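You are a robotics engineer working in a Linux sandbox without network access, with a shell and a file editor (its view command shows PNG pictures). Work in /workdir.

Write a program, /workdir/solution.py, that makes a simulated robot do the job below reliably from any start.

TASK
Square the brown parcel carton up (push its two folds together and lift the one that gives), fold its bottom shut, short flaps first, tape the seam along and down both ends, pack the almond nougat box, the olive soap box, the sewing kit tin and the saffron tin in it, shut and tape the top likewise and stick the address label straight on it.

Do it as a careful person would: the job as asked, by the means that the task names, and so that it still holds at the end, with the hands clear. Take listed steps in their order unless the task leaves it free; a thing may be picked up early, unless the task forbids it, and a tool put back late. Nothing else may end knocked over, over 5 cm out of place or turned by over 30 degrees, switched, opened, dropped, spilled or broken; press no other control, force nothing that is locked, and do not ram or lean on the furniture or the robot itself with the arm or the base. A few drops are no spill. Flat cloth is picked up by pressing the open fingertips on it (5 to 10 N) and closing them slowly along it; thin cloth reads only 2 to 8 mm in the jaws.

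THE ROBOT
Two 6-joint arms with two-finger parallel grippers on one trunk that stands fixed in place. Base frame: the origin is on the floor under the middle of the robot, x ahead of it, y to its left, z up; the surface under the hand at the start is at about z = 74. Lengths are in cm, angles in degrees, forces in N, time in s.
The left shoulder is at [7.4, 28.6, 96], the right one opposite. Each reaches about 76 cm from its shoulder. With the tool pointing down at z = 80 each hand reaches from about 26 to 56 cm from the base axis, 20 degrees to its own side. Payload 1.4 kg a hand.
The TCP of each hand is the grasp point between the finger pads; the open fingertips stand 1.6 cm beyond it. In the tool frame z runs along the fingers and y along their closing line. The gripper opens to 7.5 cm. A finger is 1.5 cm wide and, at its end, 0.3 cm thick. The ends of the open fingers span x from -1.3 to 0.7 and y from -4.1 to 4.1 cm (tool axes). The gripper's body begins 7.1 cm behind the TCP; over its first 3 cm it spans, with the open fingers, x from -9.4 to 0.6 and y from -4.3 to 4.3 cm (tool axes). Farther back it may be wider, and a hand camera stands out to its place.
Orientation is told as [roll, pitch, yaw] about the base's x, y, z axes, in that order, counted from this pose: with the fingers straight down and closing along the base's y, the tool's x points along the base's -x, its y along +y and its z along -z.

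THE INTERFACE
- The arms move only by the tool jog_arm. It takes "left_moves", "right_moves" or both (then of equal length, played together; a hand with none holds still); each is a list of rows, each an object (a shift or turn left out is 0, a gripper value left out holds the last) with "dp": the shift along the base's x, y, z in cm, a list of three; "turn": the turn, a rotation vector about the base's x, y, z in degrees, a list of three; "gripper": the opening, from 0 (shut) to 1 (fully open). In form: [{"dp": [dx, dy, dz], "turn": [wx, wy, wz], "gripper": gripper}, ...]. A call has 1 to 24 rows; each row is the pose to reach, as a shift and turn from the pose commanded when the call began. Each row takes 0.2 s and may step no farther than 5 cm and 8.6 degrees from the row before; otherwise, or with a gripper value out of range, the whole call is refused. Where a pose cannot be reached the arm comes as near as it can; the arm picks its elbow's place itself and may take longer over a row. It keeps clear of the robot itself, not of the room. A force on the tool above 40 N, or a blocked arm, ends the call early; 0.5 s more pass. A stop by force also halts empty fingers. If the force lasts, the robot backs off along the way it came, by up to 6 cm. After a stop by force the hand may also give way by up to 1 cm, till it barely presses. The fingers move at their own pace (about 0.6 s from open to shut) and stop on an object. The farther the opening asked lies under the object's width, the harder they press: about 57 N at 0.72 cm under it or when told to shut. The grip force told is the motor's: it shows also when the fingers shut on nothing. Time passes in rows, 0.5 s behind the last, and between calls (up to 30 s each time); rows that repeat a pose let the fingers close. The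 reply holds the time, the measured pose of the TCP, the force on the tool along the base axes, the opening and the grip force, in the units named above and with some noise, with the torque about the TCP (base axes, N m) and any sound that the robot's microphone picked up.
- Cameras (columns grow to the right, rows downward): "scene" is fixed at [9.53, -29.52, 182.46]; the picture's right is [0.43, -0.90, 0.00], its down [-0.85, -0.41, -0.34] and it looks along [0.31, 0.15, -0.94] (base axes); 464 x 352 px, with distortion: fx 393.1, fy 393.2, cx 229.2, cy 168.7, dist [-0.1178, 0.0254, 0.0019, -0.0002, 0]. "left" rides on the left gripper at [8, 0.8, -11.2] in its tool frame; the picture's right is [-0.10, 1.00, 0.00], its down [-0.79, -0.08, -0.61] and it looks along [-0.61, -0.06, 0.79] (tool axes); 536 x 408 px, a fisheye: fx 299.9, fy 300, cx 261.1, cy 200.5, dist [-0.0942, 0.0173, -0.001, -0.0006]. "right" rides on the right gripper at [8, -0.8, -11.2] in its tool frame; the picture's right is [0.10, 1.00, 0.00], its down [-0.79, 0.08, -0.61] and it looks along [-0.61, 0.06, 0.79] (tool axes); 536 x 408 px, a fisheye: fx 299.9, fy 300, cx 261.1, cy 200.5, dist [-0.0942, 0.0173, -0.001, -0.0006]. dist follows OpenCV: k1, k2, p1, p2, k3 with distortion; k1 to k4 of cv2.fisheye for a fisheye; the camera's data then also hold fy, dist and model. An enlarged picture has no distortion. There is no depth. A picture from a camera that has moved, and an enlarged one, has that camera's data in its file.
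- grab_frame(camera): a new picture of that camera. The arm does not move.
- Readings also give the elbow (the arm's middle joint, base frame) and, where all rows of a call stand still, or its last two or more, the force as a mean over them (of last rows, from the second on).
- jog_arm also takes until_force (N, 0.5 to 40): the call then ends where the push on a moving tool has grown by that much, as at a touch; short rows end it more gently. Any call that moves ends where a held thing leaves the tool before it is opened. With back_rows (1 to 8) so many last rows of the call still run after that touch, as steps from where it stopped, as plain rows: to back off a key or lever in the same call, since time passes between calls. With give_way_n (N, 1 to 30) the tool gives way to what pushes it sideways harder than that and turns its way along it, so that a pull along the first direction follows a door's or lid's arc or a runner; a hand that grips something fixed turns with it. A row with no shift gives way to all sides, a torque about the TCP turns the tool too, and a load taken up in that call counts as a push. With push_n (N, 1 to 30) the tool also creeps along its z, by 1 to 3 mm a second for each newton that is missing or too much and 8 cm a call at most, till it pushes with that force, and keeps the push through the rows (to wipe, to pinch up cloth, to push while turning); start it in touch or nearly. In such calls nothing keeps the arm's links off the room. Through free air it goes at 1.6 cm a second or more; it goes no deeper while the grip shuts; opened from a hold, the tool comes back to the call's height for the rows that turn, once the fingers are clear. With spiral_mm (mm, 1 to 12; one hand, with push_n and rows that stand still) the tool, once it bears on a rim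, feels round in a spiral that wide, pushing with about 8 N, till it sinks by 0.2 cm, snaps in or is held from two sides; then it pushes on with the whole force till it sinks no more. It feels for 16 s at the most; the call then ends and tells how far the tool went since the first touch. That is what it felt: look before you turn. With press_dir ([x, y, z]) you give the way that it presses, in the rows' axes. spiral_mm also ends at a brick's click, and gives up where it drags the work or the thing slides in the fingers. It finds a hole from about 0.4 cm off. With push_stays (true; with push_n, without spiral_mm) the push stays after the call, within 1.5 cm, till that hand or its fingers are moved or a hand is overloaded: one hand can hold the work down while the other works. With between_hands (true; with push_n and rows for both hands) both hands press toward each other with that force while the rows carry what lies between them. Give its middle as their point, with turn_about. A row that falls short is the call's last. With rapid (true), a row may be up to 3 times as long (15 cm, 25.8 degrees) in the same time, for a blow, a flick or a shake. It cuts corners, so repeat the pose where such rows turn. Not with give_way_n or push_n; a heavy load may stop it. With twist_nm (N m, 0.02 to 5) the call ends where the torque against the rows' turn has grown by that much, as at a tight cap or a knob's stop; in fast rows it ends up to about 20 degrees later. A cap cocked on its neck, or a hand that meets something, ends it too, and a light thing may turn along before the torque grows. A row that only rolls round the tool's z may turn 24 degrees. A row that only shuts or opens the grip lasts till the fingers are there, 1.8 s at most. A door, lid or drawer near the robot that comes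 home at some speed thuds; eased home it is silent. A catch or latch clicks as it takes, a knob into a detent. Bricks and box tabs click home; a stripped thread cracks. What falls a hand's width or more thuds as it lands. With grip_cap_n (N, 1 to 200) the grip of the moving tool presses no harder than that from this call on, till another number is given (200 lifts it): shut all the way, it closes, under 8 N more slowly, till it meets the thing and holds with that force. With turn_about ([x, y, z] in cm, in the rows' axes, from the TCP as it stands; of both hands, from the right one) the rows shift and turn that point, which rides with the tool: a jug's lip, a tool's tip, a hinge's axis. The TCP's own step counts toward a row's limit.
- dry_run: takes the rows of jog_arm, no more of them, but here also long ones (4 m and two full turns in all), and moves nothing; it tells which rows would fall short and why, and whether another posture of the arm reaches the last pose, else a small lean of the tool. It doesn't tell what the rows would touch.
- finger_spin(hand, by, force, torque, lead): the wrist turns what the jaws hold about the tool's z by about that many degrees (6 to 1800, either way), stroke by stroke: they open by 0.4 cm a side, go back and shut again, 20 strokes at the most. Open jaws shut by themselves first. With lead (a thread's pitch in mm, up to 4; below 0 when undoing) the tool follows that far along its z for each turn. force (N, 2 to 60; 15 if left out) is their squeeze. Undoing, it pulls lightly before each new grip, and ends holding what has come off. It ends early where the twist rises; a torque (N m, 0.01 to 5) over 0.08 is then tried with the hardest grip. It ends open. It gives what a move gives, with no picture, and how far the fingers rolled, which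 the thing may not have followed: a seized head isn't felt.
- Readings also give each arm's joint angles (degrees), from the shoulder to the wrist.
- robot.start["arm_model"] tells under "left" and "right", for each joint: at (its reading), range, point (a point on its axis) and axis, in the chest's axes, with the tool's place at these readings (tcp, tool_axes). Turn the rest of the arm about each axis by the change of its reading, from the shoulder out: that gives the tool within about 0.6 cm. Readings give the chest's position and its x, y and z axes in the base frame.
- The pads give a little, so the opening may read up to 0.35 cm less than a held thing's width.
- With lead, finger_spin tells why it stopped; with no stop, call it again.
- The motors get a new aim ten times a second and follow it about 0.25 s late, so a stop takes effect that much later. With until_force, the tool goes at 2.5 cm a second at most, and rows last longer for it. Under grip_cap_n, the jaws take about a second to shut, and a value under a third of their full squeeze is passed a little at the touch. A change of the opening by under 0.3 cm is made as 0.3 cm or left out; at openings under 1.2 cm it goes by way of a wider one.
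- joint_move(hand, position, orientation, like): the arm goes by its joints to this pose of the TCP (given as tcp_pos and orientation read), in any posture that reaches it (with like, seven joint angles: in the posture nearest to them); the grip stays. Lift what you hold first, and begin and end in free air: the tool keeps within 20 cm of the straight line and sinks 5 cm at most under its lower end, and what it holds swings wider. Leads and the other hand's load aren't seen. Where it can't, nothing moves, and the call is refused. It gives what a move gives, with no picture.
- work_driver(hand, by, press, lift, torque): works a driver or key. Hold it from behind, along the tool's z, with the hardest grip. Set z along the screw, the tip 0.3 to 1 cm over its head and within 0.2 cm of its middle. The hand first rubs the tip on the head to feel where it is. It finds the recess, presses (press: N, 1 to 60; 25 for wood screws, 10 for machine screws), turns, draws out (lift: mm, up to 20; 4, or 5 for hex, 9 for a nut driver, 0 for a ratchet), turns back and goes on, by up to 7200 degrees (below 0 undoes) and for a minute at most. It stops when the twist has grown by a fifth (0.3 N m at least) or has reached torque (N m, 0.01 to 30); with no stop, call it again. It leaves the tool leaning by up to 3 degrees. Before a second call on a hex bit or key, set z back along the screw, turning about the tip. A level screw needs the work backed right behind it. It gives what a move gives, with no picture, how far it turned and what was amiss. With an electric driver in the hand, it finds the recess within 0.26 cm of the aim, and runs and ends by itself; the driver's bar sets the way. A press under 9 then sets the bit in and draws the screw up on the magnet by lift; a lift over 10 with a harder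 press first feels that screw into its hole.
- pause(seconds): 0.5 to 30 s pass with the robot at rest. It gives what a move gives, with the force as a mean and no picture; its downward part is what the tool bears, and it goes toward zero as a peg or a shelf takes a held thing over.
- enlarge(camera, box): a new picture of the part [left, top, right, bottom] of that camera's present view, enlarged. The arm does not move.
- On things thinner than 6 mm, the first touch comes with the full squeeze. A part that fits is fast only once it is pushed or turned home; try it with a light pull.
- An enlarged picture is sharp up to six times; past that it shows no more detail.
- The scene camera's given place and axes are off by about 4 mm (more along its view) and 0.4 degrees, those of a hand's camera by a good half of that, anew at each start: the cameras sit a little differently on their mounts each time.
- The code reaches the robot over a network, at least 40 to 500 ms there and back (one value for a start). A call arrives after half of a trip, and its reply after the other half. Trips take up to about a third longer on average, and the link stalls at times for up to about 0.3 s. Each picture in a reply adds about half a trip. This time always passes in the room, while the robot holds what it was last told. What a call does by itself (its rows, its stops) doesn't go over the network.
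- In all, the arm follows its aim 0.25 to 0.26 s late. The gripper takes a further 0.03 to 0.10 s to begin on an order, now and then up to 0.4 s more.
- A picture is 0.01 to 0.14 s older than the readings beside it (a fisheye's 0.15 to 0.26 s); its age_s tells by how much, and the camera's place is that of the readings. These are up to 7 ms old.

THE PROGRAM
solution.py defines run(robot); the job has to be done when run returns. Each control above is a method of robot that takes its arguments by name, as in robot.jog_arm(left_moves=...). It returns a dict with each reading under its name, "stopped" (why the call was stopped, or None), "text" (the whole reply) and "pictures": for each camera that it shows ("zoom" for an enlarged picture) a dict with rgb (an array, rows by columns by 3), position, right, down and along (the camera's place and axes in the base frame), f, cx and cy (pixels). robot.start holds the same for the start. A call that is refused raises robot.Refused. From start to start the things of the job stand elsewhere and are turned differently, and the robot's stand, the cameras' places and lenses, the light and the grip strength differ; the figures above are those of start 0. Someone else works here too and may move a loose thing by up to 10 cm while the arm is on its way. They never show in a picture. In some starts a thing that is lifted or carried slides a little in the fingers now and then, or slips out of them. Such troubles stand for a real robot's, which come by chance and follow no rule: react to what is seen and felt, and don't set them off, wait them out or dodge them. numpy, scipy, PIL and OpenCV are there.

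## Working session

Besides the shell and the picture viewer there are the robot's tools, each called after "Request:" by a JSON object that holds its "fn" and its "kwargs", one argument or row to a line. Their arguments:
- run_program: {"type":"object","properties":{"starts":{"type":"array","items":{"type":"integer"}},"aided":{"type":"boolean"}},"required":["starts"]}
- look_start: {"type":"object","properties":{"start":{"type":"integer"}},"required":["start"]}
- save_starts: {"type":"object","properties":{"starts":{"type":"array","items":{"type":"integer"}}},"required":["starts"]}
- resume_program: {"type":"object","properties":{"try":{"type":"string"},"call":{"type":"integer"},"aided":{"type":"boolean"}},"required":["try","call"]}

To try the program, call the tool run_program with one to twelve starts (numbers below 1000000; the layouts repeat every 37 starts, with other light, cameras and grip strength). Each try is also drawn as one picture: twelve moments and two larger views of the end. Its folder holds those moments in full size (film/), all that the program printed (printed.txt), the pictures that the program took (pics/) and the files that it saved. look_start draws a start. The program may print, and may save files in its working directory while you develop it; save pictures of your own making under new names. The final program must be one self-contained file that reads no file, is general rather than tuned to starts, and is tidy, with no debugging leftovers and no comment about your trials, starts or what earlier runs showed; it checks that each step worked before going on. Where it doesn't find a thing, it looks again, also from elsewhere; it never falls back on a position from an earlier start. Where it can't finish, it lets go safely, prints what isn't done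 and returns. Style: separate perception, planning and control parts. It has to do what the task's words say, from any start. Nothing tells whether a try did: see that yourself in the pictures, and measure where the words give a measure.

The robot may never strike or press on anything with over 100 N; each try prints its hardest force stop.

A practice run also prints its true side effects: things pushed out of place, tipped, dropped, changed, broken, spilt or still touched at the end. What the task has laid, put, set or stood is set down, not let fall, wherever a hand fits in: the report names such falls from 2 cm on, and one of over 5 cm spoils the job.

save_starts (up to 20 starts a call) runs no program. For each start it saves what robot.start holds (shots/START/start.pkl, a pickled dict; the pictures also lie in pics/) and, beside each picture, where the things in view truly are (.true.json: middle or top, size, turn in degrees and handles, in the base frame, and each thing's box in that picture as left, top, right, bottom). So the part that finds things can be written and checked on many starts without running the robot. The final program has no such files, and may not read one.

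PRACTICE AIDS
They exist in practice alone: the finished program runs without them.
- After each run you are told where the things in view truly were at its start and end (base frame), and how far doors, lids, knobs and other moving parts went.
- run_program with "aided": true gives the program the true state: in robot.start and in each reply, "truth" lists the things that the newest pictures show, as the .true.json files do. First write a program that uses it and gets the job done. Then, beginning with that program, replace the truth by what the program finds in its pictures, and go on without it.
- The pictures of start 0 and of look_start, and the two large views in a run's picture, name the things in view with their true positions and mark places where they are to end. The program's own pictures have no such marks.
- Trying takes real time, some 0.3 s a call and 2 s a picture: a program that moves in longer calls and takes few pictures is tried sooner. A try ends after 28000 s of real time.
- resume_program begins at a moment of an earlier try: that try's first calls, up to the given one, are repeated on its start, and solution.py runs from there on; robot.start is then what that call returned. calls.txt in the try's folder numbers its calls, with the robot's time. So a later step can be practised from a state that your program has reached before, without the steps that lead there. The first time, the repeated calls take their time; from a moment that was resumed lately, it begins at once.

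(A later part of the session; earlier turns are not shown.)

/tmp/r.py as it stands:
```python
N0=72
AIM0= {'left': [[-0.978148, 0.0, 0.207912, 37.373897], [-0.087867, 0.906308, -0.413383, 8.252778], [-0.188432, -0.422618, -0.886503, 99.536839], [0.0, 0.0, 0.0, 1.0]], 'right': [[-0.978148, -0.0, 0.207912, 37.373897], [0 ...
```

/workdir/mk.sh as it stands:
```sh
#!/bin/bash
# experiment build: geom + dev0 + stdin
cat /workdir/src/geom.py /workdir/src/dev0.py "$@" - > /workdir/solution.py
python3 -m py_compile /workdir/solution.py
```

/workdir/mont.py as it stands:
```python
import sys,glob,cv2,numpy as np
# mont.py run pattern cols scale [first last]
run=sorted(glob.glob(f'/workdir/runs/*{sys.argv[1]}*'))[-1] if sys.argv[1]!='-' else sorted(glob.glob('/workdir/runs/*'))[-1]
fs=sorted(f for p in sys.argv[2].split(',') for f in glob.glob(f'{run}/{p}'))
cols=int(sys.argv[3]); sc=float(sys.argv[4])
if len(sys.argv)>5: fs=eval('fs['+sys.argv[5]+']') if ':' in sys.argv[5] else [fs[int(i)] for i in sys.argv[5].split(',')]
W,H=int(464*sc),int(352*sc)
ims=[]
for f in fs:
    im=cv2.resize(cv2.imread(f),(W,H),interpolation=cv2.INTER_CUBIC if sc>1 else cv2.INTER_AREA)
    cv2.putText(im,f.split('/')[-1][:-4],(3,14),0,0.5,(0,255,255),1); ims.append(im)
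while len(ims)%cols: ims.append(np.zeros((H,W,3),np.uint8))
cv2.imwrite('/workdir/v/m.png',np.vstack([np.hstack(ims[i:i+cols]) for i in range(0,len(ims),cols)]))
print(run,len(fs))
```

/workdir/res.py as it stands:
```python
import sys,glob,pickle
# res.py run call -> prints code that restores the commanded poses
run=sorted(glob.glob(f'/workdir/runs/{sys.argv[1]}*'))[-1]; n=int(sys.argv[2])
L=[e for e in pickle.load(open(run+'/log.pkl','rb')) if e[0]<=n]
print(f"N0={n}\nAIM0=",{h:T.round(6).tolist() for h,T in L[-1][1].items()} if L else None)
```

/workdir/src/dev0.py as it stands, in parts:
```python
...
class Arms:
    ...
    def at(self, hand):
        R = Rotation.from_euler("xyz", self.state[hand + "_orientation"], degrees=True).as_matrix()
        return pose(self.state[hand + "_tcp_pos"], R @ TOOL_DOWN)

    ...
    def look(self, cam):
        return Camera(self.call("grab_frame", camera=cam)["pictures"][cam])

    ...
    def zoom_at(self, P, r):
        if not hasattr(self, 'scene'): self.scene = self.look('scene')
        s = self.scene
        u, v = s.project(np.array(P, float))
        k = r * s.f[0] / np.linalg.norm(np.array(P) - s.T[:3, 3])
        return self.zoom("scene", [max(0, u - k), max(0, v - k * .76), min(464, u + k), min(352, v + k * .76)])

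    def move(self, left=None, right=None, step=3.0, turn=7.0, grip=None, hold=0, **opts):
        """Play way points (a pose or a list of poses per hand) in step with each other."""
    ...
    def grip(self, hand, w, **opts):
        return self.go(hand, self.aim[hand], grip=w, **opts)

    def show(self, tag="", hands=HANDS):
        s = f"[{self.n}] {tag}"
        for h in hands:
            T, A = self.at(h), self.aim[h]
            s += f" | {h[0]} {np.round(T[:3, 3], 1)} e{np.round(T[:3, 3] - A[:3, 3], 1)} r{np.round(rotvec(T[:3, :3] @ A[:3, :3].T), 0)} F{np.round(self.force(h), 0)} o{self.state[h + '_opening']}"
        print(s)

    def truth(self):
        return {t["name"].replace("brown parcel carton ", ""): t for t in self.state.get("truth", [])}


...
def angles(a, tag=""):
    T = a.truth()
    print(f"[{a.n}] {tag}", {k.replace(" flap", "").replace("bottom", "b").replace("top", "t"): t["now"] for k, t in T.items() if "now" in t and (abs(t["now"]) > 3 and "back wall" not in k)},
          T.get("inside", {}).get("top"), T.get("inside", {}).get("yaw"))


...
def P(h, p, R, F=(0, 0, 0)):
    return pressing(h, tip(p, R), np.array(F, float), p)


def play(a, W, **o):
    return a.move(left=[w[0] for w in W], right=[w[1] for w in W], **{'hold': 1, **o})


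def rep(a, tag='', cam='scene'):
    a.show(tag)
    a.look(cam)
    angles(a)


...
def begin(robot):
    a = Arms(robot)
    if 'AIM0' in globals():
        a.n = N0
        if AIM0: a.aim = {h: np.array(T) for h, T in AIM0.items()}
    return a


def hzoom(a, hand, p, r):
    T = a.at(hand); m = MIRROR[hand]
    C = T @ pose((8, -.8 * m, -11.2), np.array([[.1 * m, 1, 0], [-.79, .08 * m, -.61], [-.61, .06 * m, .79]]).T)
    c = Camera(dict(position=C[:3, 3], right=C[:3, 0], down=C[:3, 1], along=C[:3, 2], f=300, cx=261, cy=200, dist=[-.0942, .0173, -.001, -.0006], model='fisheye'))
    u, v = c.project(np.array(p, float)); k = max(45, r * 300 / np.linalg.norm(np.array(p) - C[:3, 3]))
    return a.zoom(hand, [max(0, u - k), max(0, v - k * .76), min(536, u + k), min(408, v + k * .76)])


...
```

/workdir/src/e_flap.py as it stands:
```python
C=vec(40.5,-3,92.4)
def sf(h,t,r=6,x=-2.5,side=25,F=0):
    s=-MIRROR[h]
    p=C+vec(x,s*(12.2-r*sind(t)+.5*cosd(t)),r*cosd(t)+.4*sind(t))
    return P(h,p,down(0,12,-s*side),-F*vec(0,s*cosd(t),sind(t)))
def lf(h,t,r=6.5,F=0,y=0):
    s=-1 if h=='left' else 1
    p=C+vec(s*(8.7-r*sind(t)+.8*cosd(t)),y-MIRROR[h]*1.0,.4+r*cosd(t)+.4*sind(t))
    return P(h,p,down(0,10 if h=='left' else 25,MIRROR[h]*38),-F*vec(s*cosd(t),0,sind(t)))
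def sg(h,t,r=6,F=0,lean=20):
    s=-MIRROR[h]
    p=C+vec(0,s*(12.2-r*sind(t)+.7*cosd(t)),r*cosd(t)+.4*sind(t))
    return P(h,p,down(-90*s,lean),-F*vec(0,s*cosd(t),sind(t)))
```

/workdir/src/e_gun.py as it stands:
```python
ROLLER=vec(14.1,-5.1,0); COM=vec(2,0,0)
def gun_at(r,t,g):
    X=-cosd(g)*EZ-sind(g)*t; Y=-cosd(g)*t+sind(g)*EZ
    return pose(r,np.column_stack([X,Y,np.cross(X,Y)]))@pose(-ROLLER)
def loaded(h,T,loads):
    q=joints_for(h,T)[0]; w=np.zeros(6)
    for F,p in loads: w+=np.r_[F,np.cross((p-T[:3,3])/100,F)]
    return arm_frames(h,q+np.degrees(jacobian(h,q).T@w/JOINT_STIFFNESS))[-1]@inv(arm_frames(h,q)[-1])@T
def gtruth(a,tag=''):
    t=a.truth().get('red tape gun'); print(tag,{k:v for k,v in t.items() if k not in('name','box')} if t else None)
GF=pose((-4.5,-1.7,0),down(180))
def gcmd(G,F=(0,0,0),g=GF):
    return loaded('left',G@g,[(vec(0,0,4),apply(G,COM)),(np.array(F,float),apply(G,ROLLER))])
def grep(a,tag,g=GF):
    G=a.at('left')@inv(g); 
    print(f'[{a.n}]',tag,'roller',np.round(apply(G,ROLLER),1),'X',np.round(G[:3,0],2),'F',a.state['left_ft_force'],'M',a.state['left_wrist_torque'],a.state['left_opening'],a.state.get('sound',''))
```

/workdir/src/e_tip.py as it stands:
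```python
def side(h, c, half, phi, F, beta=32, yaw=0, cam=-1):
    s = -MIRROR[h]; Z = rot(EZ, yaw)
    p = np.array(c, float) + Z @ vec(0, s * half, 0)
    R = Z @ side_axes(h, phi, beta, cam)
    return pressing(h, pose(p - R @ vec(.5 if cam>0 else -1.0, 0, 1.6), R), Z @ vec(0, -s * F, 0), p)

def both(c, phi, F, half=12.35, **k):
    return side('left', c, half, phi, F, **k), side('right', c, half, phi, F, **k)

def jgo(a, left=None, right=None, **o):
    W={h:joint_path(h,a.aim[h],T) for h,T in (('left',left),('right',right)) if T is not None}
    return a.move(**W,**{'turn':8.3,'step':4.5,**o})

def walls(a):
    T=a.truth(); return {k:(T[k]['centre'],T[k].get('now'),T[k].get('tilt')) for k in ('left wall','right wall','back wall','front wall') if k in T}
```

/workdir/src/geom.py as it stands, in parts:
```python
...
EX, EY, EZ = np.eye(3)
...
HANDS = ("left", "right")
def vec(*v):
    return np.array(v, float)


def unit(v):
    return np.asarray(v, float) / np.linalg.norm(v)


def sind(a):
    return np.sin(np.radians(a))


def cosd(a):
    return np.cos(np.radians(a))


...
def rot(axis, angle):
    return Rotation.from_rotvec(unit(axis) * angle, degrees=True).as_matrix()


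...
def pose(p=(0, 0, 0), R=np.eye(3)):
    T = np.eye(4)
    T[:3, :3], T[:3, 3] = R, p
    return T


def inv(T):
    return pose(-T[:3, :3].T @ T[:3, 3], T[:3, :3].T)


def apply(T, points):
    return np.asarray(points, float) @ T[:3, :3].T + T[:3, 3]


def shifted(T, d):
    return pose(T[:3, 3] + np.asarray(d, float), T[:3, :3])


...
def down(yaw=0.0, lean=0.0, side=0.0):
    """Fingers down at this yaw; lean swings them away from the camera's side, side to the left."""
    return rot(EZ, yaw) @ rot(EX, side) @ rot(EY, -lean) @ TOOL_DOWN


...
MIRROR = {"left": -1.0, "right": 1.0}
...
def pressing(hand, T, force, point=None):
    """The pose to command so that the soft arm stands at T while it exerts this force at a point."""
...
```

```bash
cd /workdir
cat >> src/e_flap.py <<'EOF'
def lg(h,t,r=5.8,F=0,y=0):
    s=-1 if h=='left' else 1
    p=C+vec(s*(8.7-r*sind(t)+.8*cosd(t)),y,.4+r*cosd(t)+.4*sind(t))
    return P(h,p,down(0,5 if h=='left' else 25-t/6,MIRROR[h]*40),-F*vec(s*cosd(t),0,sind(t)))
def hold(y,z,F=0,lean=35):
    return P('right',C+vec(0,y,z),down(90,lean),-F*EZ)
EOF
python3 res.py 055 94 > /tmp/r.py; ./mk.sh src/e_tip.py src/e_flap.py /tmp/r.py <<'EOF'
def run(robot):
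    a=begin(robot)
    up=lambda T,z=6: shifted(T,(0,0,z))
    a.move(**{h:pose(a.aim[h][:3,3]+vec(0,-3*MIRROR[h],8),down(90*MIRROR[h],45)) for h in HANDS})
    jgo(a,up(lg('left',-20),5),up(lg('right',-20),4.5))
    play(a,[[lg(h,-20) for h in HANDS]]); rep(a,'at long')
    play(a,[[lg(h,t,F=2+t/25) for h in HANDS] for t in range(0,46,9)],step=2); rep(a,'45')
    play(a,[[lg(h,t,F=2+t/16) for h in HANDS] for t in range(54,91,9)],step=2,hold=5); rep(a,'90')
    play(a,[[lg(h,t) for h in HANDS] for t in (70,50,30,15)],step=3,hold=0)
    a.move(left=shifted(a.aim['left'],(0,14,5)),right=shifted(a.aim['right'],(0,-8,5))); rep(a,'off')
    jgo(a,None,hold(-6,8),grip={'right':7.5}); rep(a,'above')
    a.move(right=hold(-6,3,6),step=1.5); a.move(right=hold(-6,.8,12),grip={'right':4.5},step=1,hold=3); rep(a,'held'); a.look('right')
    a.move(right=hold(-6,.8,17),step=1,hold=3); rep(a,'held')
EOF
```

```text
(no output)
```

Request:
{"fn": "resume_program", "kwargs": {
  "try": "055_start7",
  "call": 94,
  "aided": true
}}

```text
start 7: the program ran to its end; ended at 309 s after 19 calls; force stops 0; side effects: parcel back bottom is still touched; parcel front bottom is still touched; picture: runs/056_start7/film.png
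truly, at the start (base frame, cm): brown parcel carton middle [46.0, 4.5, 74.2], turned -90.0 degrees; almond nougat box middle [60.4, -43.7, 75.3], turned -1.0 degrees; brown parcel carton inside top [41.5, 4.5, 82.8], turned -90.0 degrees; olive soap box middle [39.0, -31.2, 75.7], turned -88.0 degrees; sewing kit tin middle [51.2, -30.5, 75.2], turned -71.0 degrees; saffron tin middle [36.4, -46.7, 75.2], turned -98.0 degrees; address label middle [50.5, 42.5, 81.5], turned -90.0 degrees; drawer front panel middle [38.3, -70.0, 77.6], turned -90.0 degrees; softener insert middle [42.5, -53.6, 75.9], turned -87.0 degrees; label feeder middle [53.1, 42.5, 77.7], turned -90.0 degrees; liquid detergent gate middle [55.0, -54.0, 76.8], turned -85.0 degrees; red tape gun middle [49.4, 26.5, 76.9], turned 0.0 degrees; soap drawer body middle [54.6, -70.0, 76.4], turned -90.0 degrees; bleach insert middle [41.5, -85.9, 75.9], turned -94.0 degrees; brown parcel carton left bottom flap middle [37.0, 8.0, 74.9], turned to 0.0 degrees (shut 90.0, open 0.0); brown parcel carton left wall middle [46.0, 8.0, 74.9], turned to 2.0 degrees (shut 90.0, open 0.0)
truly, at the end (base frame, cm): brown parcel carton middle [31.7, -2.8, 87.6], turned -92.0 degrees; almond nougat box middle [60.4, -43.7, 75.3], turned -1.0 degrees; brown parcel carton inside top [40.4, -3.1, 92.1], turned -92.0 degrees; olive soap box middle [39.0, -31.2, 75.7], turned -88.0 degrees; sewing kit tin middle [51.2, -30.5, 75.2], turned -71.0 degrees; saffron tin middle [36.4, -46.7, 75.2], turned -98.0 degrees; address label middle [50.5, 42.5, 81.5], turned -90.0 degrees; brown parcel carton right bottom flap middle [40.3, -11.3, 91.6], turned to 99.6 degrees (shut 90.0, open 0.0); brown parcel carton right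 wall middle [40.0, -15.6, 87.6], turned to 88.0 degrees (shut 90.0, open 0.0); brown parcel carton back bottom flap middle [44.8, -3.8, 92.7], turned to 90.5 degrees (shut 90.0, open 0.0); brown parcel carton front bottom flap middle [36.1, -3.0, 92.7], turned to 90.5 degrees (shut 90.0, open 0.0); brown parcel carton back wall middle [49.1, -4.0, 87.6], turned to 92.0 degrees (shut 90.0, open 0.0); brown parcel carton left bottom flap middle [40.5, 4.5, 91.7], turned to 98.8 degrees (shut 90.0, open 0.0); brown parcel carton right top flap middle [40.0, -15.6, 78.7], turned to -0.1 degrees (shut 90.0, open 0.0); brown parcel carton left wall middle [40.8, 8.8, 87.6], turned to 88.0 degrees (shut 90.0, open 0.0); brown parcel carton front top flap middle [31.8, -2.8, 78.3], turned to 0.6 degrees (shut 90.0, open 0.0)
truly, parts that move: brown parcel carton left bottom flap turns from 90 (shut) to 0 (open) degrees: 0 at the start, 0 to 162.3 on the way, 98.8 at the end; brown parcel carton left wall turns from 90 (shut) to 0 (open) degrees: 2 at the start, 2 to 90.4 on the way, 88 at the end; brown parcel carton right bottom flap turns from 90 (shut) to 0 (open) degrees: 65.6 at the start, 65.6 to 164 on the way, 99.6 at the end; brown parcel carton right wall turns from 90 (shut) to 0 (open) degrees: 87.7 at the start, 87.2 to 90.4 on the way, 88 at the end; brown parcel carton front bottom flap turns from 90 (shut) to 0 (open) degrees: -1.3 at the start, -1.3 to 90.5 on the way, 90.5 at the end; brown parcel carton back bottom flap turns from 90 (shut) to 0 (open) degrees: -1.5 at the start, -1.5 to 90.5 on the way, 90.5 at the end; brown parcel carton back wall turns from 90 (shut) to 0 (open) degrees: 92.3 at the start, 89.6 to 92.8 on the way, 92 at the end; brown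 parcel carton left top flap turns from 90 (shut) to 0 (open) degrees: -0 at the start, -0 to -0 on the way, -0 at the end
[97] at long | l [ 29.3  -2.9 101.4] e[ 0.7 -0.9  2.1] r[-4. -2. -1.] F[ 3. -1.  7.] o0.0 | r [ 51.7  -3.6 100.8] e[0.8 0.2 1.7] r[ 1. -3.  0.] F[5. 2. 5.] o0.0
[98]  {'left b': 98.8, 'right b': 99.6, 'left wall': 90.4, 'right wall': 90.4} [40.7, -3.4, 92.1] -91.0
[99] 45 | l [34.7 -2.3 99.1] e[-1.6 -1.   1.8] r[-4.  1. -3.] F[-0. -1.  3.] o0.0 | r [46.1 -3.8 99.4] e[3.3 0.5 2.9] r[ 3. -9. -2.] F[6. 1. 5.] o0.0
[100]  {'back b': 31.0, 'front b': 42.8, 'left b': 98.8, 'right b': 99.6, 'left wall': 88.1, 'right wall': 88.1} [40.4, -3.1, 92.1] -92.0
[101] 90 | l [36.3 -2.2 94.6] e[ 0.2 -2.1  3.8] r[-7. -2. -2.] F[-0. -2.  9.] o0.0 | r [44.  -3.9 94.5] e[2.4 1.7 3.7] r[ 7. -7.  0.] F[2. 1. 6.] o0.0
[102]  {'back b': 90.5, 'front b': 90.5, 'left b': 98.8, 'right b': 99.6, 'left wall': 88.0, 'right wall': 88.0} [40.3, -3.1, 92.1] -92.0
[104] off | l [ 32.   11.9 104.1] e[-0.1 -0.1 -0.6] r[1. 1. 0.] F[ 0. -0.  0.] o0.0 | r [ 47.5 -11.8 103.9] e[-0.1  0.1 -0.6] r[-0.  0. -0.] F[ 4.  2. -0.] o0.0
[105]  {'back b': 47.5, 'right b': 99.6, 'left b': 98.8, 'front b': 47.7, 'right wall': 88.0, 'left wall': 88.0} [40.4, -3.1, 92.1] -92.0
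[106] above | l [ 32.   12.  104.2] e[-0.1 -0.  -0.5] r[1. 1. 0.] F[ 0. -1. -2.] o0.0 | r [ 40.5 -10.4 101.2] e[-0.  -0.2 -0.3] r[-0.  0. -0.] F[-3. -1. -3.] o7.45
[107]  {'right b': 99.6, 'back b': 47.5, 'front b': 47.7, 'right wall': 88.0, 'left b': 98.8, 'left wall': 88.0} [40.4, -3.1, 92.1] -92.0
[109] held | l [ 32.   12.  104.2] e[-0.1 -0.  -0.5] r[1. 1. 0.] F[ 0. -0. -1.] o0.0 | r [ 40.4 -10.7  94.5] e[1.9 1.7 3.9] r[ 6. -7.  1.] F[ 0. -1. 14.] o5.91
[110]  {'right b': 99.6, 'right wall': 88.0, 'back b': 90.3, 'front b': 90.5, 'left b': 98.8, 'left wall': 88.0} [40.4, -3.1, 92.1] -92.0
[112] held | l [ 32.   12.  104.2] e[-0.1 -0.  -0.5] r[1. 1. 0.] F[-0.  0.  0.] o0.0 | r [ 40.3 -10.7  94.4] e[2.7 2.6 5.2] r[ 9. -9.  1.] F[-1. -0. 18.] o5.91
[113]  {'right b': 99.6, 'right wall': 88.0, 'back b': 90.5, 'front b': 90.5, 'left b': 98.8, 'left wall': 88.0} [40.4, -3.1, 92.1] -92.0
```

```bash
cd /workdir
python3 res.py 056 110 > /tmp/r.py; ./mk.sh src/e_tip.py src/e_flap.py src/e_gun.py /tmp/r.py <<'EOF'
def run(robot):
    a=begin(robot)
    g=vec(39.4,24.8,76.9)
    jgo(a,pose(g+12*EZ,down(0,0)),None,grip={'left':6},grip_cap_n=200)
    a.move(left=pose(g,down(0,0)),hold=2); a.show('at',['left'])
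    a.grip('left',0,hold=5,grip_cap_n=10); print(a.state['left_opening'],a.state['left_gripper_force'])
    def G(z,lean,x=39.4): return pressing('left',pose((x,24.8,z),down(0,lean)),vec(0,0,np.interp(z,(90,100),(2,4))))
    def r(t): a.look('scene'); a.show(t,['left']); gtruth(a)
    a.move(left=[G(82,0),G(90,5)],step=1.5,hold=1); r('90')
    a.move(left=[G(97,10),G(103,20)],step=1.5,hold=1); r('103')
    a.move(left=[G(106,50)],step=1.5,turn=4,hold=3); r('50'); a.look('left')
    a.move(left=[G(108,85)],step=1.5,turn=4,hold=3); r('85'); a.look('left')
    a.grip('left',0,hold=3,grip_cap_n=200); r('clamped')
EOF
```

```text
(no output)
```

Request:
{"fn": "resume_program", "kwargs": {
  "try": "056_start7",
  "call": 110,
  "aided": true
}}

```text
start 7: the program ran to its end; ended at 331 s after 15 calls; force stops 0; side effects: parcel back bottom is still touched; parcel front bottom is still touched; parcel gun is still touched; picture: runs/057_start7/film.png
truly, at the start (base frame, cm): brown parcel carton middle [46.0, 4.5, 74.2], turned -90.0 degrees; almond nougat box middle [60.4, -43.7, 75.3], turned -1.0 degrees; brown parcel carton inside top [41.5, 4.5, 82.8], turned -90.0 degrees; olive soap box middle [39.0, -31.2, 75.7], turned -88.0 degrees; sewing kit tin middle [51.2, -30.5, 75.2], turned -71.0 degrees; saffron tin middle [36.4, -46.7, 75.2], turned -98.0 degrees; address label middle [50.5, 42.5, 81.5], turned -90.0 degrees; drawer front panel middle [38.3, -70.0, 77.6], turned -90.0 degrees; softener insert middle [42.5, -53.6, 75.9], turned -87.0 degrees; label feeder middle [53.1, 42.5, 77.7], turned -90.0 degrees; liquid detergent gate middle [55.0, -54.0, 76.8], turned -85.0 degrees; red tape gun middle [49.4, 26.5, 76.9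], turned 0.0 degrees; soap drawer body middle [54.6, -70.0, 76.4], turned -90.0 degrees; bleach insert middle [41.5, -85.9, 75.9], turned -94.0 degrees; brown parcel carton left bottom flap middle [37.0, 8.0, 74.9], turned to 0.0 degrees (shut 90.0, open 0.0); brown parcel carton left wall middle [46.0, 8.0, 74.9], turned to 2.0 degrees (shut 90.0, open 0.0)
truly, at the end (base frame, cm): brown parcel carton middle [31.8, -2.8, 87.6], turned -92.0 degrees; almond nougat box middle [60.4, -43.7, 75.3], turned -1.0 degrees; brown parcel carton inside top [40.4, -3.1, 92.1], turned -92.0 degrees; olive soap box middle [39.0, -31.2, 75.7], turned -88.0 degrees; sewing kit tin middle [51.2, -30.5, 75.2], turned -71.0 degrees; saffron tin middle [36.4, -46.7, 75.2], turned -98.0 degrees; address label middle [50.5, 42.5, 81.5], turned -90.0 degrees; brown parcel carton right bottom flap middle [40.3, -11.3, 91.6], turned to 99.6 degrees (shut 90.0, open 0.0); brown parcel carton right wall middle [40.0, -15.6, 87.6], turned to 88.0 degrees (shut 90.0, open 0.0); brown parcel carton back bottom flap middle [44.8, -3.8, 92.7], turned to 90.5 degrees (shut 90.0, open 0.0); brown parcel carton front bottom flap middle [36.1, -3.0, 92.7], turned to 90.5 degrees (shut 90.0, open 0.0); brown parcel carton back wall middle [49.1, -4.0, 87.6], turned to 92.0 degrees (shut 90.0, open 0.0); red tape gun middle [42.9, 27.4, 95.5], turned 20.0 degrees; brown parcel carton left bottom flap middle [40.5, 4.5, 91.7], turned to 98.8 degrees (shut 90.0, open 0.0); brown parcel carton right top flap middle [40.0, -15.6, 78.7], turned to -0.1 degrees (shut 90.0, open 0.0); brown parcel carton front top flap middle [31.8, -2.8, 78.3], turned to 0.5 degrees (shut 90.0, open 0.0)
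truly, parts that move: brown parcel carton left bottom flap turns from 90 (shut) to 0 (open) degrees: 0 at the start, 0 to 98.9 on the way, 98.8 at the end; brown parcel carton left wall turns from 90 (shut) to 0 (open) degrees: 2 at the start, 2 to 90.4 on the way, 88 at the end; brown parcel carton right bottom flap turns from 90 (shut) to 0 (open) degrees: 99.7 at the start, 99.6 to 99.7 on the way, 99.6 at the end; brown parcel carton right wall turns from 90 (shut) to 0 (open) degrees: 87.8 at the start, 87.8 to 90.4 on the way, 88 at the end; brown parcel carton front bottom flap turns from 90 (shut) to 0 (open) degrees: -1.3 at the start, -1.3 to 90.5 on the way, 90.5 at the end; brown parcel carton back bottom flap turns from 90 (shut) to 0 (open) degrees: -1.4 at the start, -1.4 to 90.5 on the way, 90.5 at the end; brown parcel carton back wall turns from 90 (shut) to 0 (open) degrees: 92.2 at the start, 89.6 to 92.2 on the way, 92 at the end; brown parcel carton left top flap turns from 90 (shut) to 0 (open) degrees: -0 at the start, -0 to -0 on the way, -0 at the end
[112] at | l [39.4 24.7 77. ] e[ 0.  -0.1  0.1] r[-0. -0.  0.] F[ 2. -1. -0.] o6.04
2.24 8.5
[115] 90 | l [39.6 24.7 89.6] e[ 0.1 -0.1 -0.8] r[-1.  0.  0.] F[ 5.  1. -2.] o2.2
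 {'centre': [48.8, 25.8, 83.9], 'size': [30.7, 12.5, 5.8], 'yaw': -6.0, 'tilt': 31, 'foot_top_z': [73.3, 94.5], 'handles': [[40.7, 24.8, 88.8]]}
[117] 103 | l [ 39.2  24.7 102.6] e[-0.7 -0.  -1.4] r[-0.  4.  0.] F[ 0. -0. -4.] o2.2
 {'centre': [41.2, 26.5, 90.8], 'size': [30.7, 12.5, 5.8], 'yaw': -5.0, 'tilt': 83, 'foot_top_z': [75.2, 106.3], 'handles': [[39.9, 24.9, 100.0]]}
[119] 50 | l [ 39.3  24.6 105.6] e[-1.3 -0.1 -2.7] r[ 0.  7. -0.] F[ 1.  0. -3.] o2.2
 {'centre': [42.2, 26.9, 93.7], 'size': [30.7, 12.5, 5.8], 'yaw': 10.0, 'tilt': 79, 'foot_top_z': [77.8, 109.6], 'handles': [[40.2, 24.8, 102.8]]}
[122] 85 | l [ 39.4  24.7 107.4] e[-0.4 -0.1 -4.4] r[ 2.  9. -0.] F[ 1.  0. -2.] o2.2
 {'centre': [42.8, 27.4, 95.4], 'size': [30.7, 12.5, 5.8], 'yaw': 20.0, 'tilt': 78, 'foot_top_z': [79.3, 111.5], 'handles': [[40.7, 25.0, 104.3]]}
[125] clamped | l [ 39.4  24.6 107.5] e[-0.3 -0.1 -4.3] r[ 1.  8. -0.] F[ 1. -0. -2.] o2.19
 {'centre': [42.9, 27.4, 95.5], 'size': [30.7, 12.5, 5.8], 'yaw': 20.0, 'tilt': 77, 'foot_top_z': [79.4, 111.6], 'handles': [[40.8, 24.9, 104.4]]}
```

```bash
cd /workdir
cat >> src/e_gun.py <<'EOF'
def gun_true(a):
    t=a.truth()['red tape gun']; c=np.array(t['centre']); m=np.array(t['handles'][0])
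    Y=a.at('left')[:3,1]; d=c-m
    n=unit(np.cross(d,Y)); X=rot(n,-math.degrees(math.atan2(1.7,9.4)))@unit(d)
    return pose(c,np.column_stack([X,np.cross(n,X),n]))
def gun_at2(r,g):
    return gun_at(np.array(r,float),-EY,g)
EOF
python3 res.py 057 125 > /tmp/r.py; ./mk.sh src/e_tip.py src/e_flap.py src/e_gun.py /tmp/r.py <<'EOF'
def run(robot):
    a=begin(robot); a.look('scene')
    G=gun_true(a); g=inv(G)@a.at('left'); print(np.round(G,2)); print('g=',np.round(g,4).tolist())
    def st(tag,z=True):
        a.look('scene'); 
        try: G=gun_true(a); print('  true roller',np.round(apply(G,ROLLER),1),np.round(G[:3,0],2))
        except KeyError: pass
        grep(a,tag,g); angles(a)
        if z: a.look('right')
    cmd=lambda r,ga,F=(0,0,0): gcmd(gun_at2(r,ga),F,g)
    a.move(left=cmd((40.6,14,88),-4),hold=2); st('near',False)
    a.move(left=cmd((40.6,10.25,88),-4,(0,-4,0)),step=1,hold=3); st('wall',False); a.zoom_at((40,10,90),12)
    a.move(left=cmd((40.6,10.25,92.5),-4,(0,-4,0)),step=.7,hold=1); st('up')
    W=[cmd((40.6,9+1.25*cosd(u),92.9+1.25*sind(u)),-4+u/9,(0,-4*cosd(u)-2*sind(u),-5*sind(u))) for u in (0,30,60,90)]
    a.move(left=W+[cmd((40.5,0,94.15),8,(0,-2,-6))],step=.8,hold=1); st('top'); a.zoom_at((40,5,93),12)
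EOF
```

```text
(no output)
```

Request:
{"fn": "resume_program", "kwargs": {
  "try": "057_start7",
  "call": 125,
  "aided": true
}}

```text
start 7: the program ran to its end; ended at 343 s after 14 calls; force stops 0; side effects: parcel back bottom is still touched; parcel front bottom is still touched; parcel gun is still touched; picture: runs/058_start7/film.png
truly, at the start (base frame, cm): brown parcel carton middle [46.0, 4.5, 74.2], turned -90.0 degrees; almond nougat box middle [60.4, -43.7, 75.3], turned -1.0 degrees; brown parcel carton inside top [41.5, 4.5, 82.8], turned -90.0 degrees; olive soap box middle [39.0, -31.2, 75.7], turned -88.0 degrees; sewing kit tin middle [51.2, -30.5, 75.2], turned -71.0 degrees; saffron tin middle [36.4, -46.7, 75.2], turned -98.0 degrees; address label middle [50.5, 42.5, 81.5], turned -90.0 degrees; drawer front panel middle [38.3, -70.0, 77.6], turned -90.0 degrees; softener insert middle [42.5, -53.6, 75.9], turned -87.0 degrees; label feeder middle [53.1, 42.5, 77.7], turned -90.0 degrees; liquid detergent gate middle [55.0, -54.0, 76.8], turned -85.0 degrees; red tape gun middle [49.4, 26.5, 76.9], turned 0.0 degrees; soap drawer body middle [54.6, -70.0, 76.4], turned -90.0 degrees; bleach insert middle [41.5, -85.9, 75.9], turned -94.0 degrees; brown parcel carton left bottom flap middle [37.0, 8.0, 74.9], turned to 0.0 degrees (shut 90.0, open 0.0); brown parcel carton left wall middle [46.0, 8.0, 74.9], turned to 2.0 degrees (shut 90.0, open 0.0)
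truly, at the end (base frame, cm): brown parcel carton middle [31.8, -2.8, 87.6], turned -92.0 degrees; almond nougat box middle [60.4, -43.7, 75.3], turned -1.0 degrees; brown parcel carton inside top [40.4, -3.1, 92.1], turned -92.0 degrees; olive soap box middle [39.0, -31.2, 75.7], turned -88.0 degrees; sewing kit tin middle [51.2, -30.5, 75.2], turned -71.0 degrees; saffron tin middle [36.4, -46.7, 75.2], turned -98.0 degrees; address label middle [50.5, 42.5, 81.5], turned -90.0 degrees; brown parcel carton right bottom flap middle [40.3, -11.3, 91.6], turned to 99.6 degrees (shut 90.0, open 0.0); brown parcel carton right wall middle [40.0, -15.6, 87.6], turned to 88.0 degrees (shut 90.0, open 0.0); brown parcel carton back bottom flap middle [44.8, -3.8, 92.7], turned to 90.5 degrees (shut 90.0, open 0.0); brown parcel carton front bottom flap middle [36.1, -3.0, 92.7], turned to 90.5 degrees (shut 90.0, open 0.0); brown parcel carton back wall middle [49.1, -4.0, 87.6], turned to 92.0 degrees (shut 90.0, open 0.0); red tape gun middle [40.9, 1.2, 108.6], turned 96.0 degrees; brown parcel carton left bottom flap middle [40.6, 4.5, 91.7], turned to 98.8 degrees (shut 90.0, open 0.0); brown parcel carton right top flap middle [40.0, -15.6, 78.7], turned to -0.1 degrees (shut 90.0, open 0.0); brown parcel carton front top flap middle [31.8, -2.8, 78.3], turned to 0.5 degrees (shut 90.0, open 0.0)
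truly, parts that move: brown parcel carton left bottom flap turns from 90 (shut) to 0 (open) degrees: 0 at the start, 0 to 98.8 on the way, 98.8 at the end; brown parcel carton left wall turns from 90 (shut) to 0 (open) degrees: 2 at the start, 2 to 88 on the way, 88 at the end; brown parcel carton right bottom flap turns from 90 (shut) to 0 (open) degrees: 99.6 at the start, 99.6 to 99.6 on the way, 99.6 at the end; brown parcel carton right wall turns from 90 (shut) to 0 (open) degrees: 88 at the start, 88 to 88 on the way, 88 at the end; brown parcel carton back bottom flap turns from 90 (shut) to 0 (open) degrees: 90.3 at the start, 90.3 to 90.5 on the way, 90.5 at the end; brown parcel carton front bottom flap turns from 90 (shut) to 0 (open) degrees: 90.5 at the start, 90.5 to 90.5 on the way, 90.5 at the end; brown parcel carton back wall turns from 90 (shut) to 0 (open) degrees: 92 at the start, 92 to 92 on the way, 92 at the end; brown parcel carton right top flap turns from 90 (shut) to 0 (open) degrees: -0.1 at the start, -0.1 to -0.1 on the way, -0.1 at the end
[[ 0.23 -0.02  0.97 42.9 ]
 [ 0.09  1.    0.   27.4 ]
 [-0.97  0.09  0.23 95.5 ]
 [ 0.    0.    0.    1.  ]]
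g= [[0.9377, 0.1003, 0.3328, -12.7132], [-0.0946, 0.995, -0.0336, -1.6697], [-0.3345, 0.0, 0.9424, -0.622], [0.0, 0.0, 0.0, 1.0]]
  true roller [40.8 14.3 88. ] [ 0.01 -0.07 -1.  ]
[128] near roller [40.7 13.7 87.9] X [ 0.01 -0.08 -1.  ] F [-1.3, 0.9, -5.7] M [-0.06, 0.01, -0.02] 2.19 
[128]  {'right b': 99.6, 'right wall': 88.0, 'back b': 90.5, 'front b': 90.5, 'left b': 98.8} [40.4, -3.1, 92.1] -92.0
  true roller [41.3 10.1 88.7] [ 0.01 -0.08 -1.  ]
[130] wall roller [41.2  8.8 88.7] X [ 0.01 -0.11 -0.99] F [-0.3, 4.5, -6.3] M [0.77, -0.15, -0.04] 2.19 
[130]  {'right b': 99.6, 'right wall': 88.0, 'back b': 90.5, 'front b': 90.5, 'left b': 98.8} [40.4, -3.1, 92.1] -92.0
  true roller [40.9  5.  94.9] [ 0.02 -0.2  -0.98]
[134] up roller [40.6  4.  95. ] X [ 0.02 -0.21 -0.98] F [0.1, 1.2, -4.6] M [0.15, 0.12, 0.02] 2.19 
[134]  {'right b': 99.6, 'right wall': 88.0, 'back b': 90.5, 'front b': 90.5, 'left b': 98.8} [40.4, -3.1, 92.1] -92.0
  true roller [40.8 -2.5 94.1] [ 0.   0.1 -1. ]
[137] top roller [39.9 -3.8 93.7] X [-0.02  0.06 -1.  ] F [-0.6, 2.8, -2.4] M [-0.08, -0.05, 0.01] 2.19 
[137]  {'right b': 99.6, 'right wall': 88.0, 'back b': 90.5, 'front b': 90.5, 'left b': 98.8} [40.4, -3.1, 92.1] -92.0
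```

```bash
cd /workdir && python3 mont.py 058 'pics/*zoom.png,pics/*right.png' 2 1.6
```

```text
/workdir/runs/058_start7 4
```

View /workdir/v/m.png

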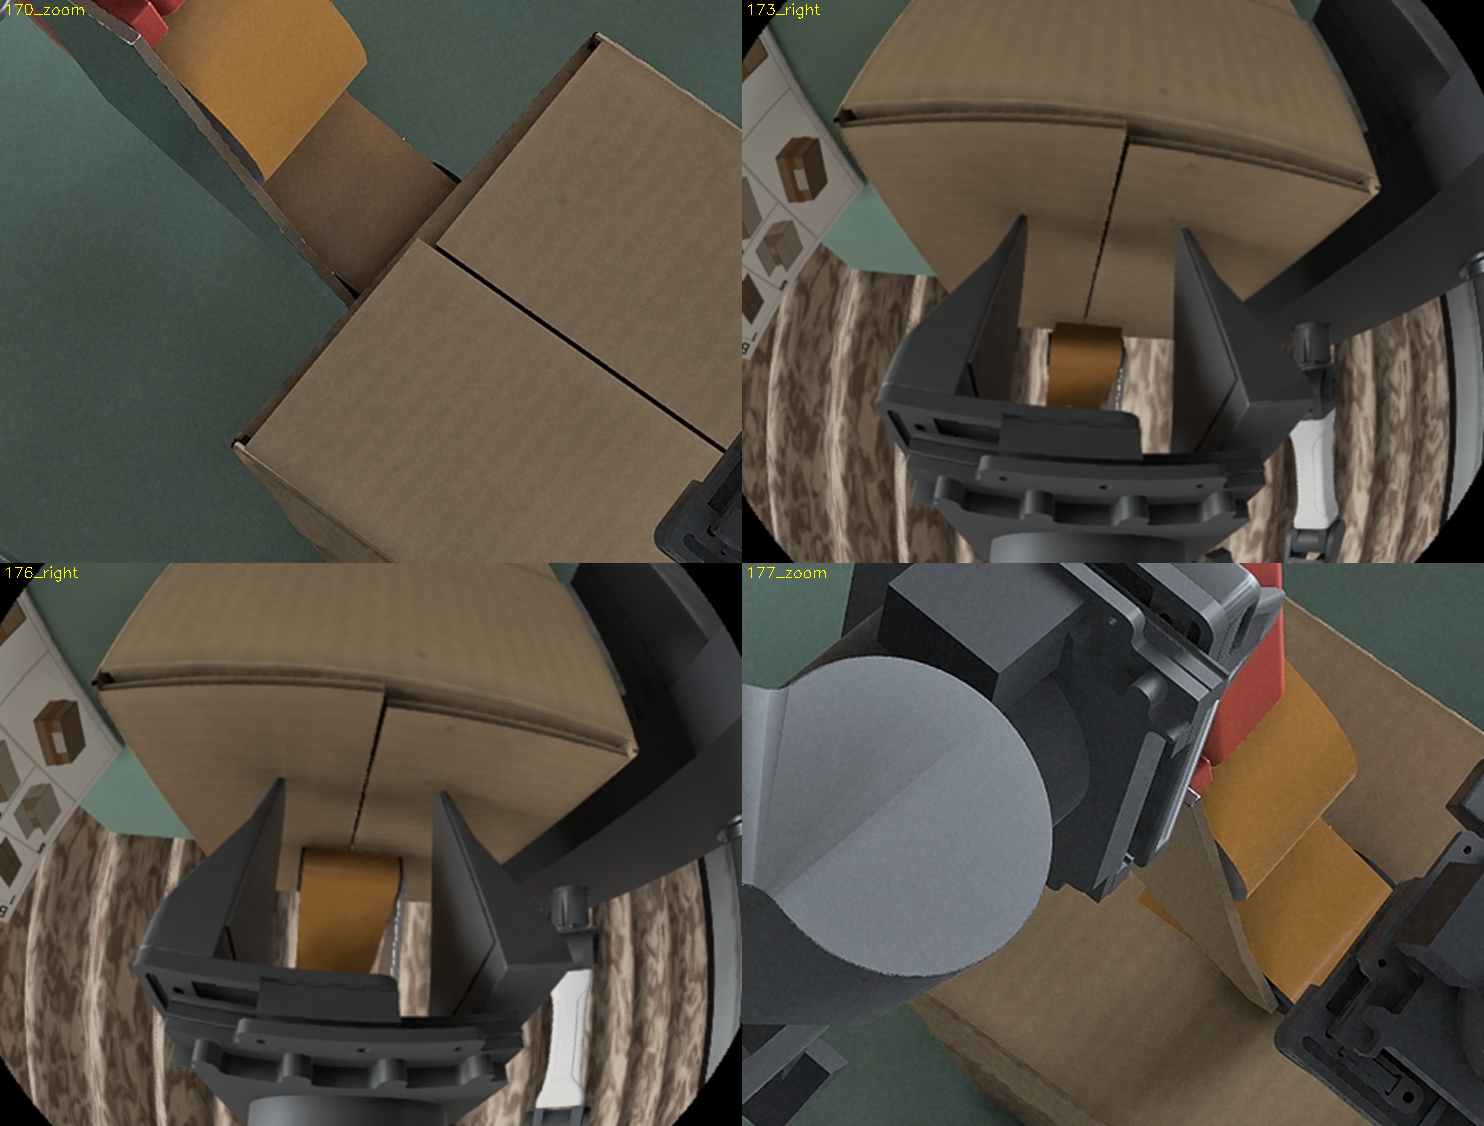

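```bash
cd /workdir && cat >> src/e_gun.py <<'EOF'
g57=np.array([[0.9377, 0.1003, 0.3328, -12.7132], [-0.0946, 0.995, -0.0336, -1.6697], [-0.3345, 0.0, 0.9424, -0.622], [0.0, 0.0, 0.0, 1.0]])
g57[:3,:3]=Rotation.from_matrix(g57[:3,:3]).as_matrix()
EOF
python3 res.py 058 139 > /tmp/r.py; ./mk.sh src/e_tip.py src/e_flap.py src/e_gun.py /tmp/r.py <<'EOF'
def run(robot):
    a=begin(robot); g=g57
    cmd=lambda r,ga,F=(0,0,0): gcmd(gun_at2(r,ga),F,g)
    hzoom(a,'right',(40.5,0,94),8)
    a.move(left=cmd((40.5,-1,99),8),step=1,hold=3); grep(a,'lift',g); print(a.state['text'][-300:])
    hzoom(a,'right',(40.5,0,95),8); a.zoom_at((40,3,93),12)
    a.move(left=cmd((40.5,8,102),0),step=1,hold=3); grep(a,'back',g)
    hzoom(a,'right',(40.5,4,95),8); a.zoom_at((40,3,93),12)
EOF
```

```text
(no output)
```

Request:
{"fn": "resume_program", "kwargs": {
  "try": "058_start7",
  "call": 139,
  "aided": true
}}

```text
start 7: the program ran to its end; ended at 350 s after 8 calls; force stops 0; side effects: parcel back bottom is still touched; parcel front bottom is still touched; parcel gun is still touched; picture: runs/059_start7/film.png
truly, at the start (base frame, cm): brown parcel carton middle [46.0, 4.5, 74.2], turned -90.0 degrees; almond nougat box middle [60.4, -43.7, 75.3], turned -1.0 degrees; brown parcel carton inside top [41.5, 4.5, 82.8], turned -90.0 degrees; olive soap box middle [39.0, -31.2, 75.7], turned -88.0 degrees; sewing kit tin middle [51.2, -30.5, 75.2], turned -71.0 degrees; saffron tin middle [36.4, -46.7, 75.2], turned -98.0 degrees; address label middle [50.5, 42.5, 81.5], turned -90.0 degrees; drawer front panel middle [38.3, -70.0, 77.6], turned -90.0 degrees; softener insert middle [42.5, -53.6, 75.9], turned -87.0 degrees; label feeder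 middle [53.1, 42.5, 77.7], turned -90.0 degrees; liquid detergent gate middle [55.0, -54.0, 76.8], turned -85.0 degrees; red tape gun middle [49.4, 26.5, 76.9], turned 0.0 degrees; soap drawer body middle [54.6, -70.0, 76.4], turned -90.0 degrees; bleach insert middle [41.5, -85.9, 75.9], turned -94.0 degrees; brown parcel carton left bottom flap middle [37.0, 8.0, 74.9], turned to 0.0 degrees (shut 90.0, open 0.0); brown parcel carton left wall middle [46.0, 8.0, 74.9], turned to 2.0 degrees (shut 90.0, open 0.0)
truly, at the end (base frame, cm): brown parcel carton middle [31.8, -2.8, 87.6], turned -92.0 degrees; almond nougat box middle [60.4, -43.7, 75.3], turned -1.0 degrees; brown parcel carton inside top [40.4, -3.1, 92.1], turned -92.0 degrees; olive soap box middle [39.0, -31.2, 75.7], turned -88.0 degrees; sewing kit tin middle [51.2, -30.5, 75.2], turned -71.0 degrees; saffron tin middle [36.4, -46.7, 75.2], turned -98.0 degrees; brown parcel carton right bottom flap middle [40.3, -11.3, 91.6], turned to 99.6 degrees (shut 90.0, open 0.0); brown parcel carton right wall middle [40.0, -15.6, 87.6], turned to 88.0 degrees (shut 90.0, open 0.0); brown parcel carton back bottom flap middle [44.8, -3.8, 92.7], turned to 90.5 degrees (shut 90.0, open 0.0); brown parcel carton front bottom flap middle [36.1, -3.0, 92.7], turned to 90.5 degrees (shut 90.0, open 0.0); brown parcel carton back wall middle [49.1, -4.0, 87.6], turned to 92.0 degrees (shut 90.0, open 0.0); red tape gun middle [40.6, 12.8, 114.8], turned -180.0 degrees; brown parcel carton left bottom flap middle [40.6, 4.5, 91.7], turned to 98.8 degrees (shut 90.0, open 0.0); brown parcel carton right top flap middle [40.0, -15.6, 78.7], turned to -0.1 degrees (shut 90.0, open 0.0); brown parcel carton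 front top flap middle [31.8, -2.8, 78.3], turned to 0.5 degrees (shut 90.0, open 0.0); brown parcel carton left wall middle [40.8, 8.8, 87.6], turned to 88.0 degrees (shut 90.0, open 0.0)
truly, parts that move: brown parcel carton left bottom flap turns from 90 (shut) to 0 (open) degrees: 0 at the start, 0 to 98.8 on the way, 98.8 at the end; brown parcel carton left wall turns from 90 (shut) to 0 (open) degrees: 2 at the start, 2 to 88 on the way, 88 at the end; brown parcel carton right bottom flap turns from 90 (shut) to 0 (open) degrees: 99.6 at the start, 99.6 to 99.6 on the way, 99.6 at the end; brown parcel carton right wall turns from 90 (shut) to 0 (open) degrees: 88 at the start, 88 to 88 on the way, 88 at the end; brown parcel carton back bottom flap turns from 90 (shut) to 0 (open) degrees: 90.5 at the start, 90.5 to 90.5 on the way, 90.5 at the end; brown parcel carton front bottom flap turns from 90 (shut) to 0 (open) degrees: 90.5 at the start, 90.5 to 90.5 on the way, 90.5 at the end; brown parcel carton back wall turns from 90 (shut) to 0 (open) degrees: 92 at the start, 92 to 92 on the way, 92 at the end; brown parcel carton right top flap turns from 90 (shut) to 0 (open) degrees: -0.1 at the start, -0.1 to -0.1 on the way, -0.1 at the end
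  !! out of reach left -6.8 [ 58.  32.  14.  74. 146.  26.]
  !! SHORT call 141 11 2.1
[141] lift roller [39.7 -1.8 97.3] X [-0.02  0.12 -0.99] F [0.7, -1.0, -2.5] M [-0.2, 0.06, -0.05] 2.19 
ng: 5.53
right_gripper_force: 2.0
right_joint angles: [22.0, 17.6, 0.0, 93.4, 54.5, 59.2, -63.4]
right_elbow: [15.3, -26.31, 121.2]
left joints allow a turn about the tool's z of: [0.0, -90.0]
chest position: [-0.02, 0.01, 95.99]
chest axes: [[1.0, 0.0, 0.0001], [0.0, 1.0, 0.0], [-0.0001, 0.0, 1.0]]
  !! out of reach left -4.3 [ 57.  31.  14.  74. 145.  25.]
[145] back roller [ 40.1   7.  100.5] X [-0.01 -0.02 -1.  ] F [0.7, -2.4, -2.2] M [-0.12, -0.02, 0.02] 2.19
```

```bash
cd /workdir && python3 mont.py - 'pics/*zoom.png' 3 1.1
```

```text
/workdir/runs/059_start7 6
```

View /workdir/v/m.png

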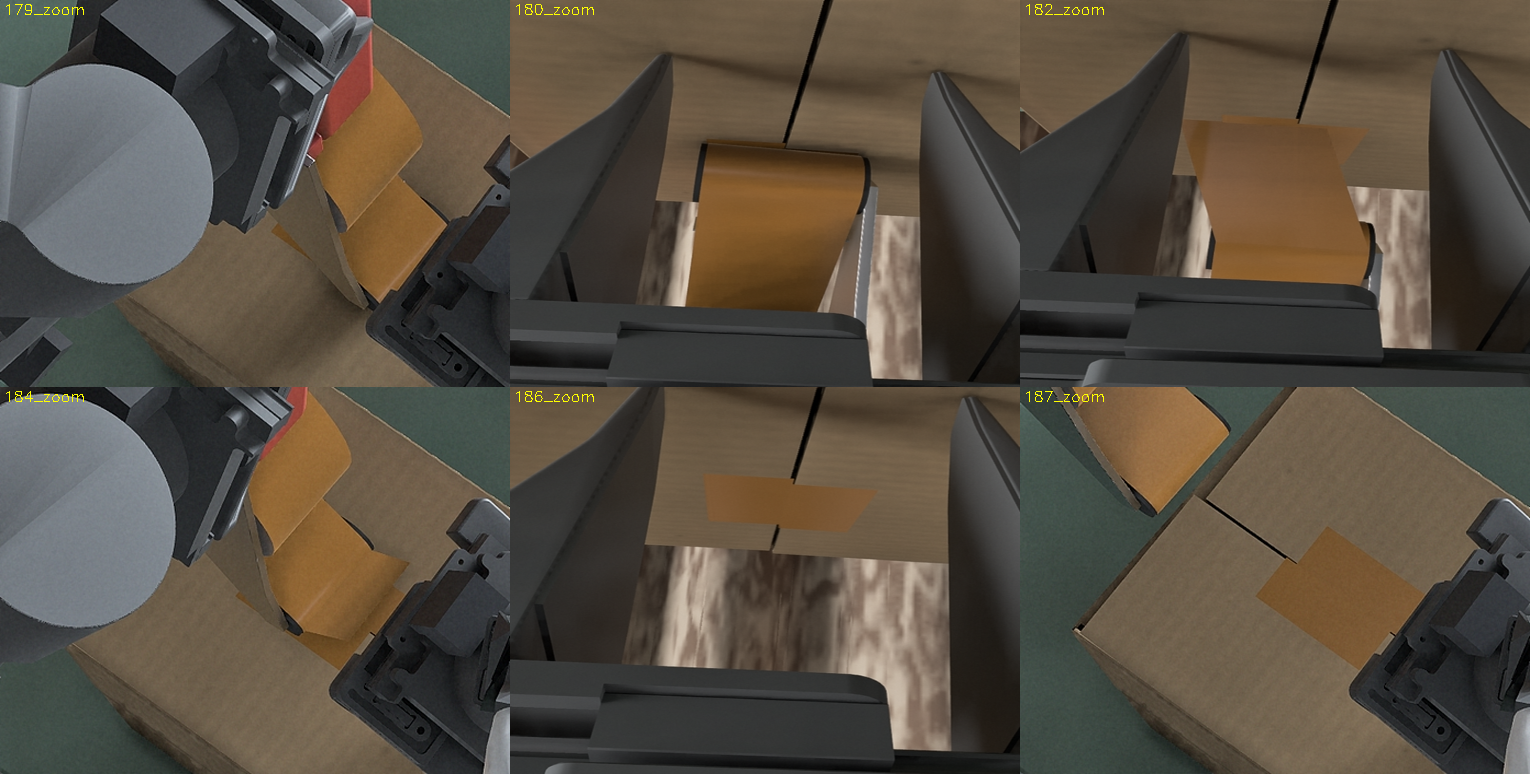

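```bash
cd /workdir
python3 res.py 058 128 > /tmp/r.py; ./mk.sh src/e_tip.py src/e_flap.py src/e_gun.py /tmp/r.py <<'EOF'
def run(robot):
    a=begin(robot); g=g57
    def st(tag):
        a.look('scene'); 
        try: G=gun_true(a); print('  true roller',np.round(apply(G,ROLLER),1),np.round(G[:3,0],2))
        except KeyError: pass
        grep(a,tag,g)
    cmd=lambda r,ga,F=(0,0,0): gcmd(gun_at2(r,ga),F,g)
    for ga,F in ((-4,4),(-30,4)):
        a.move(left=cmd((40.3,13,85.5),ga),hold=0)
        a.move(left=cmd((40.3,10.25,85.5),ga,(0,-F,0)),step=1,hold=3); st('wall')
        a.move(left=cmd((40.3,10.25,88.5),ga,(0,-F,0)),step=.7,hold=1); st('up')
        a.move(left=cmd((40.3,13,90),ga),step=1,hold=1); st('off'); a.zoom_at((40,11,88),9)
EOF
```

```text
(no output)
```

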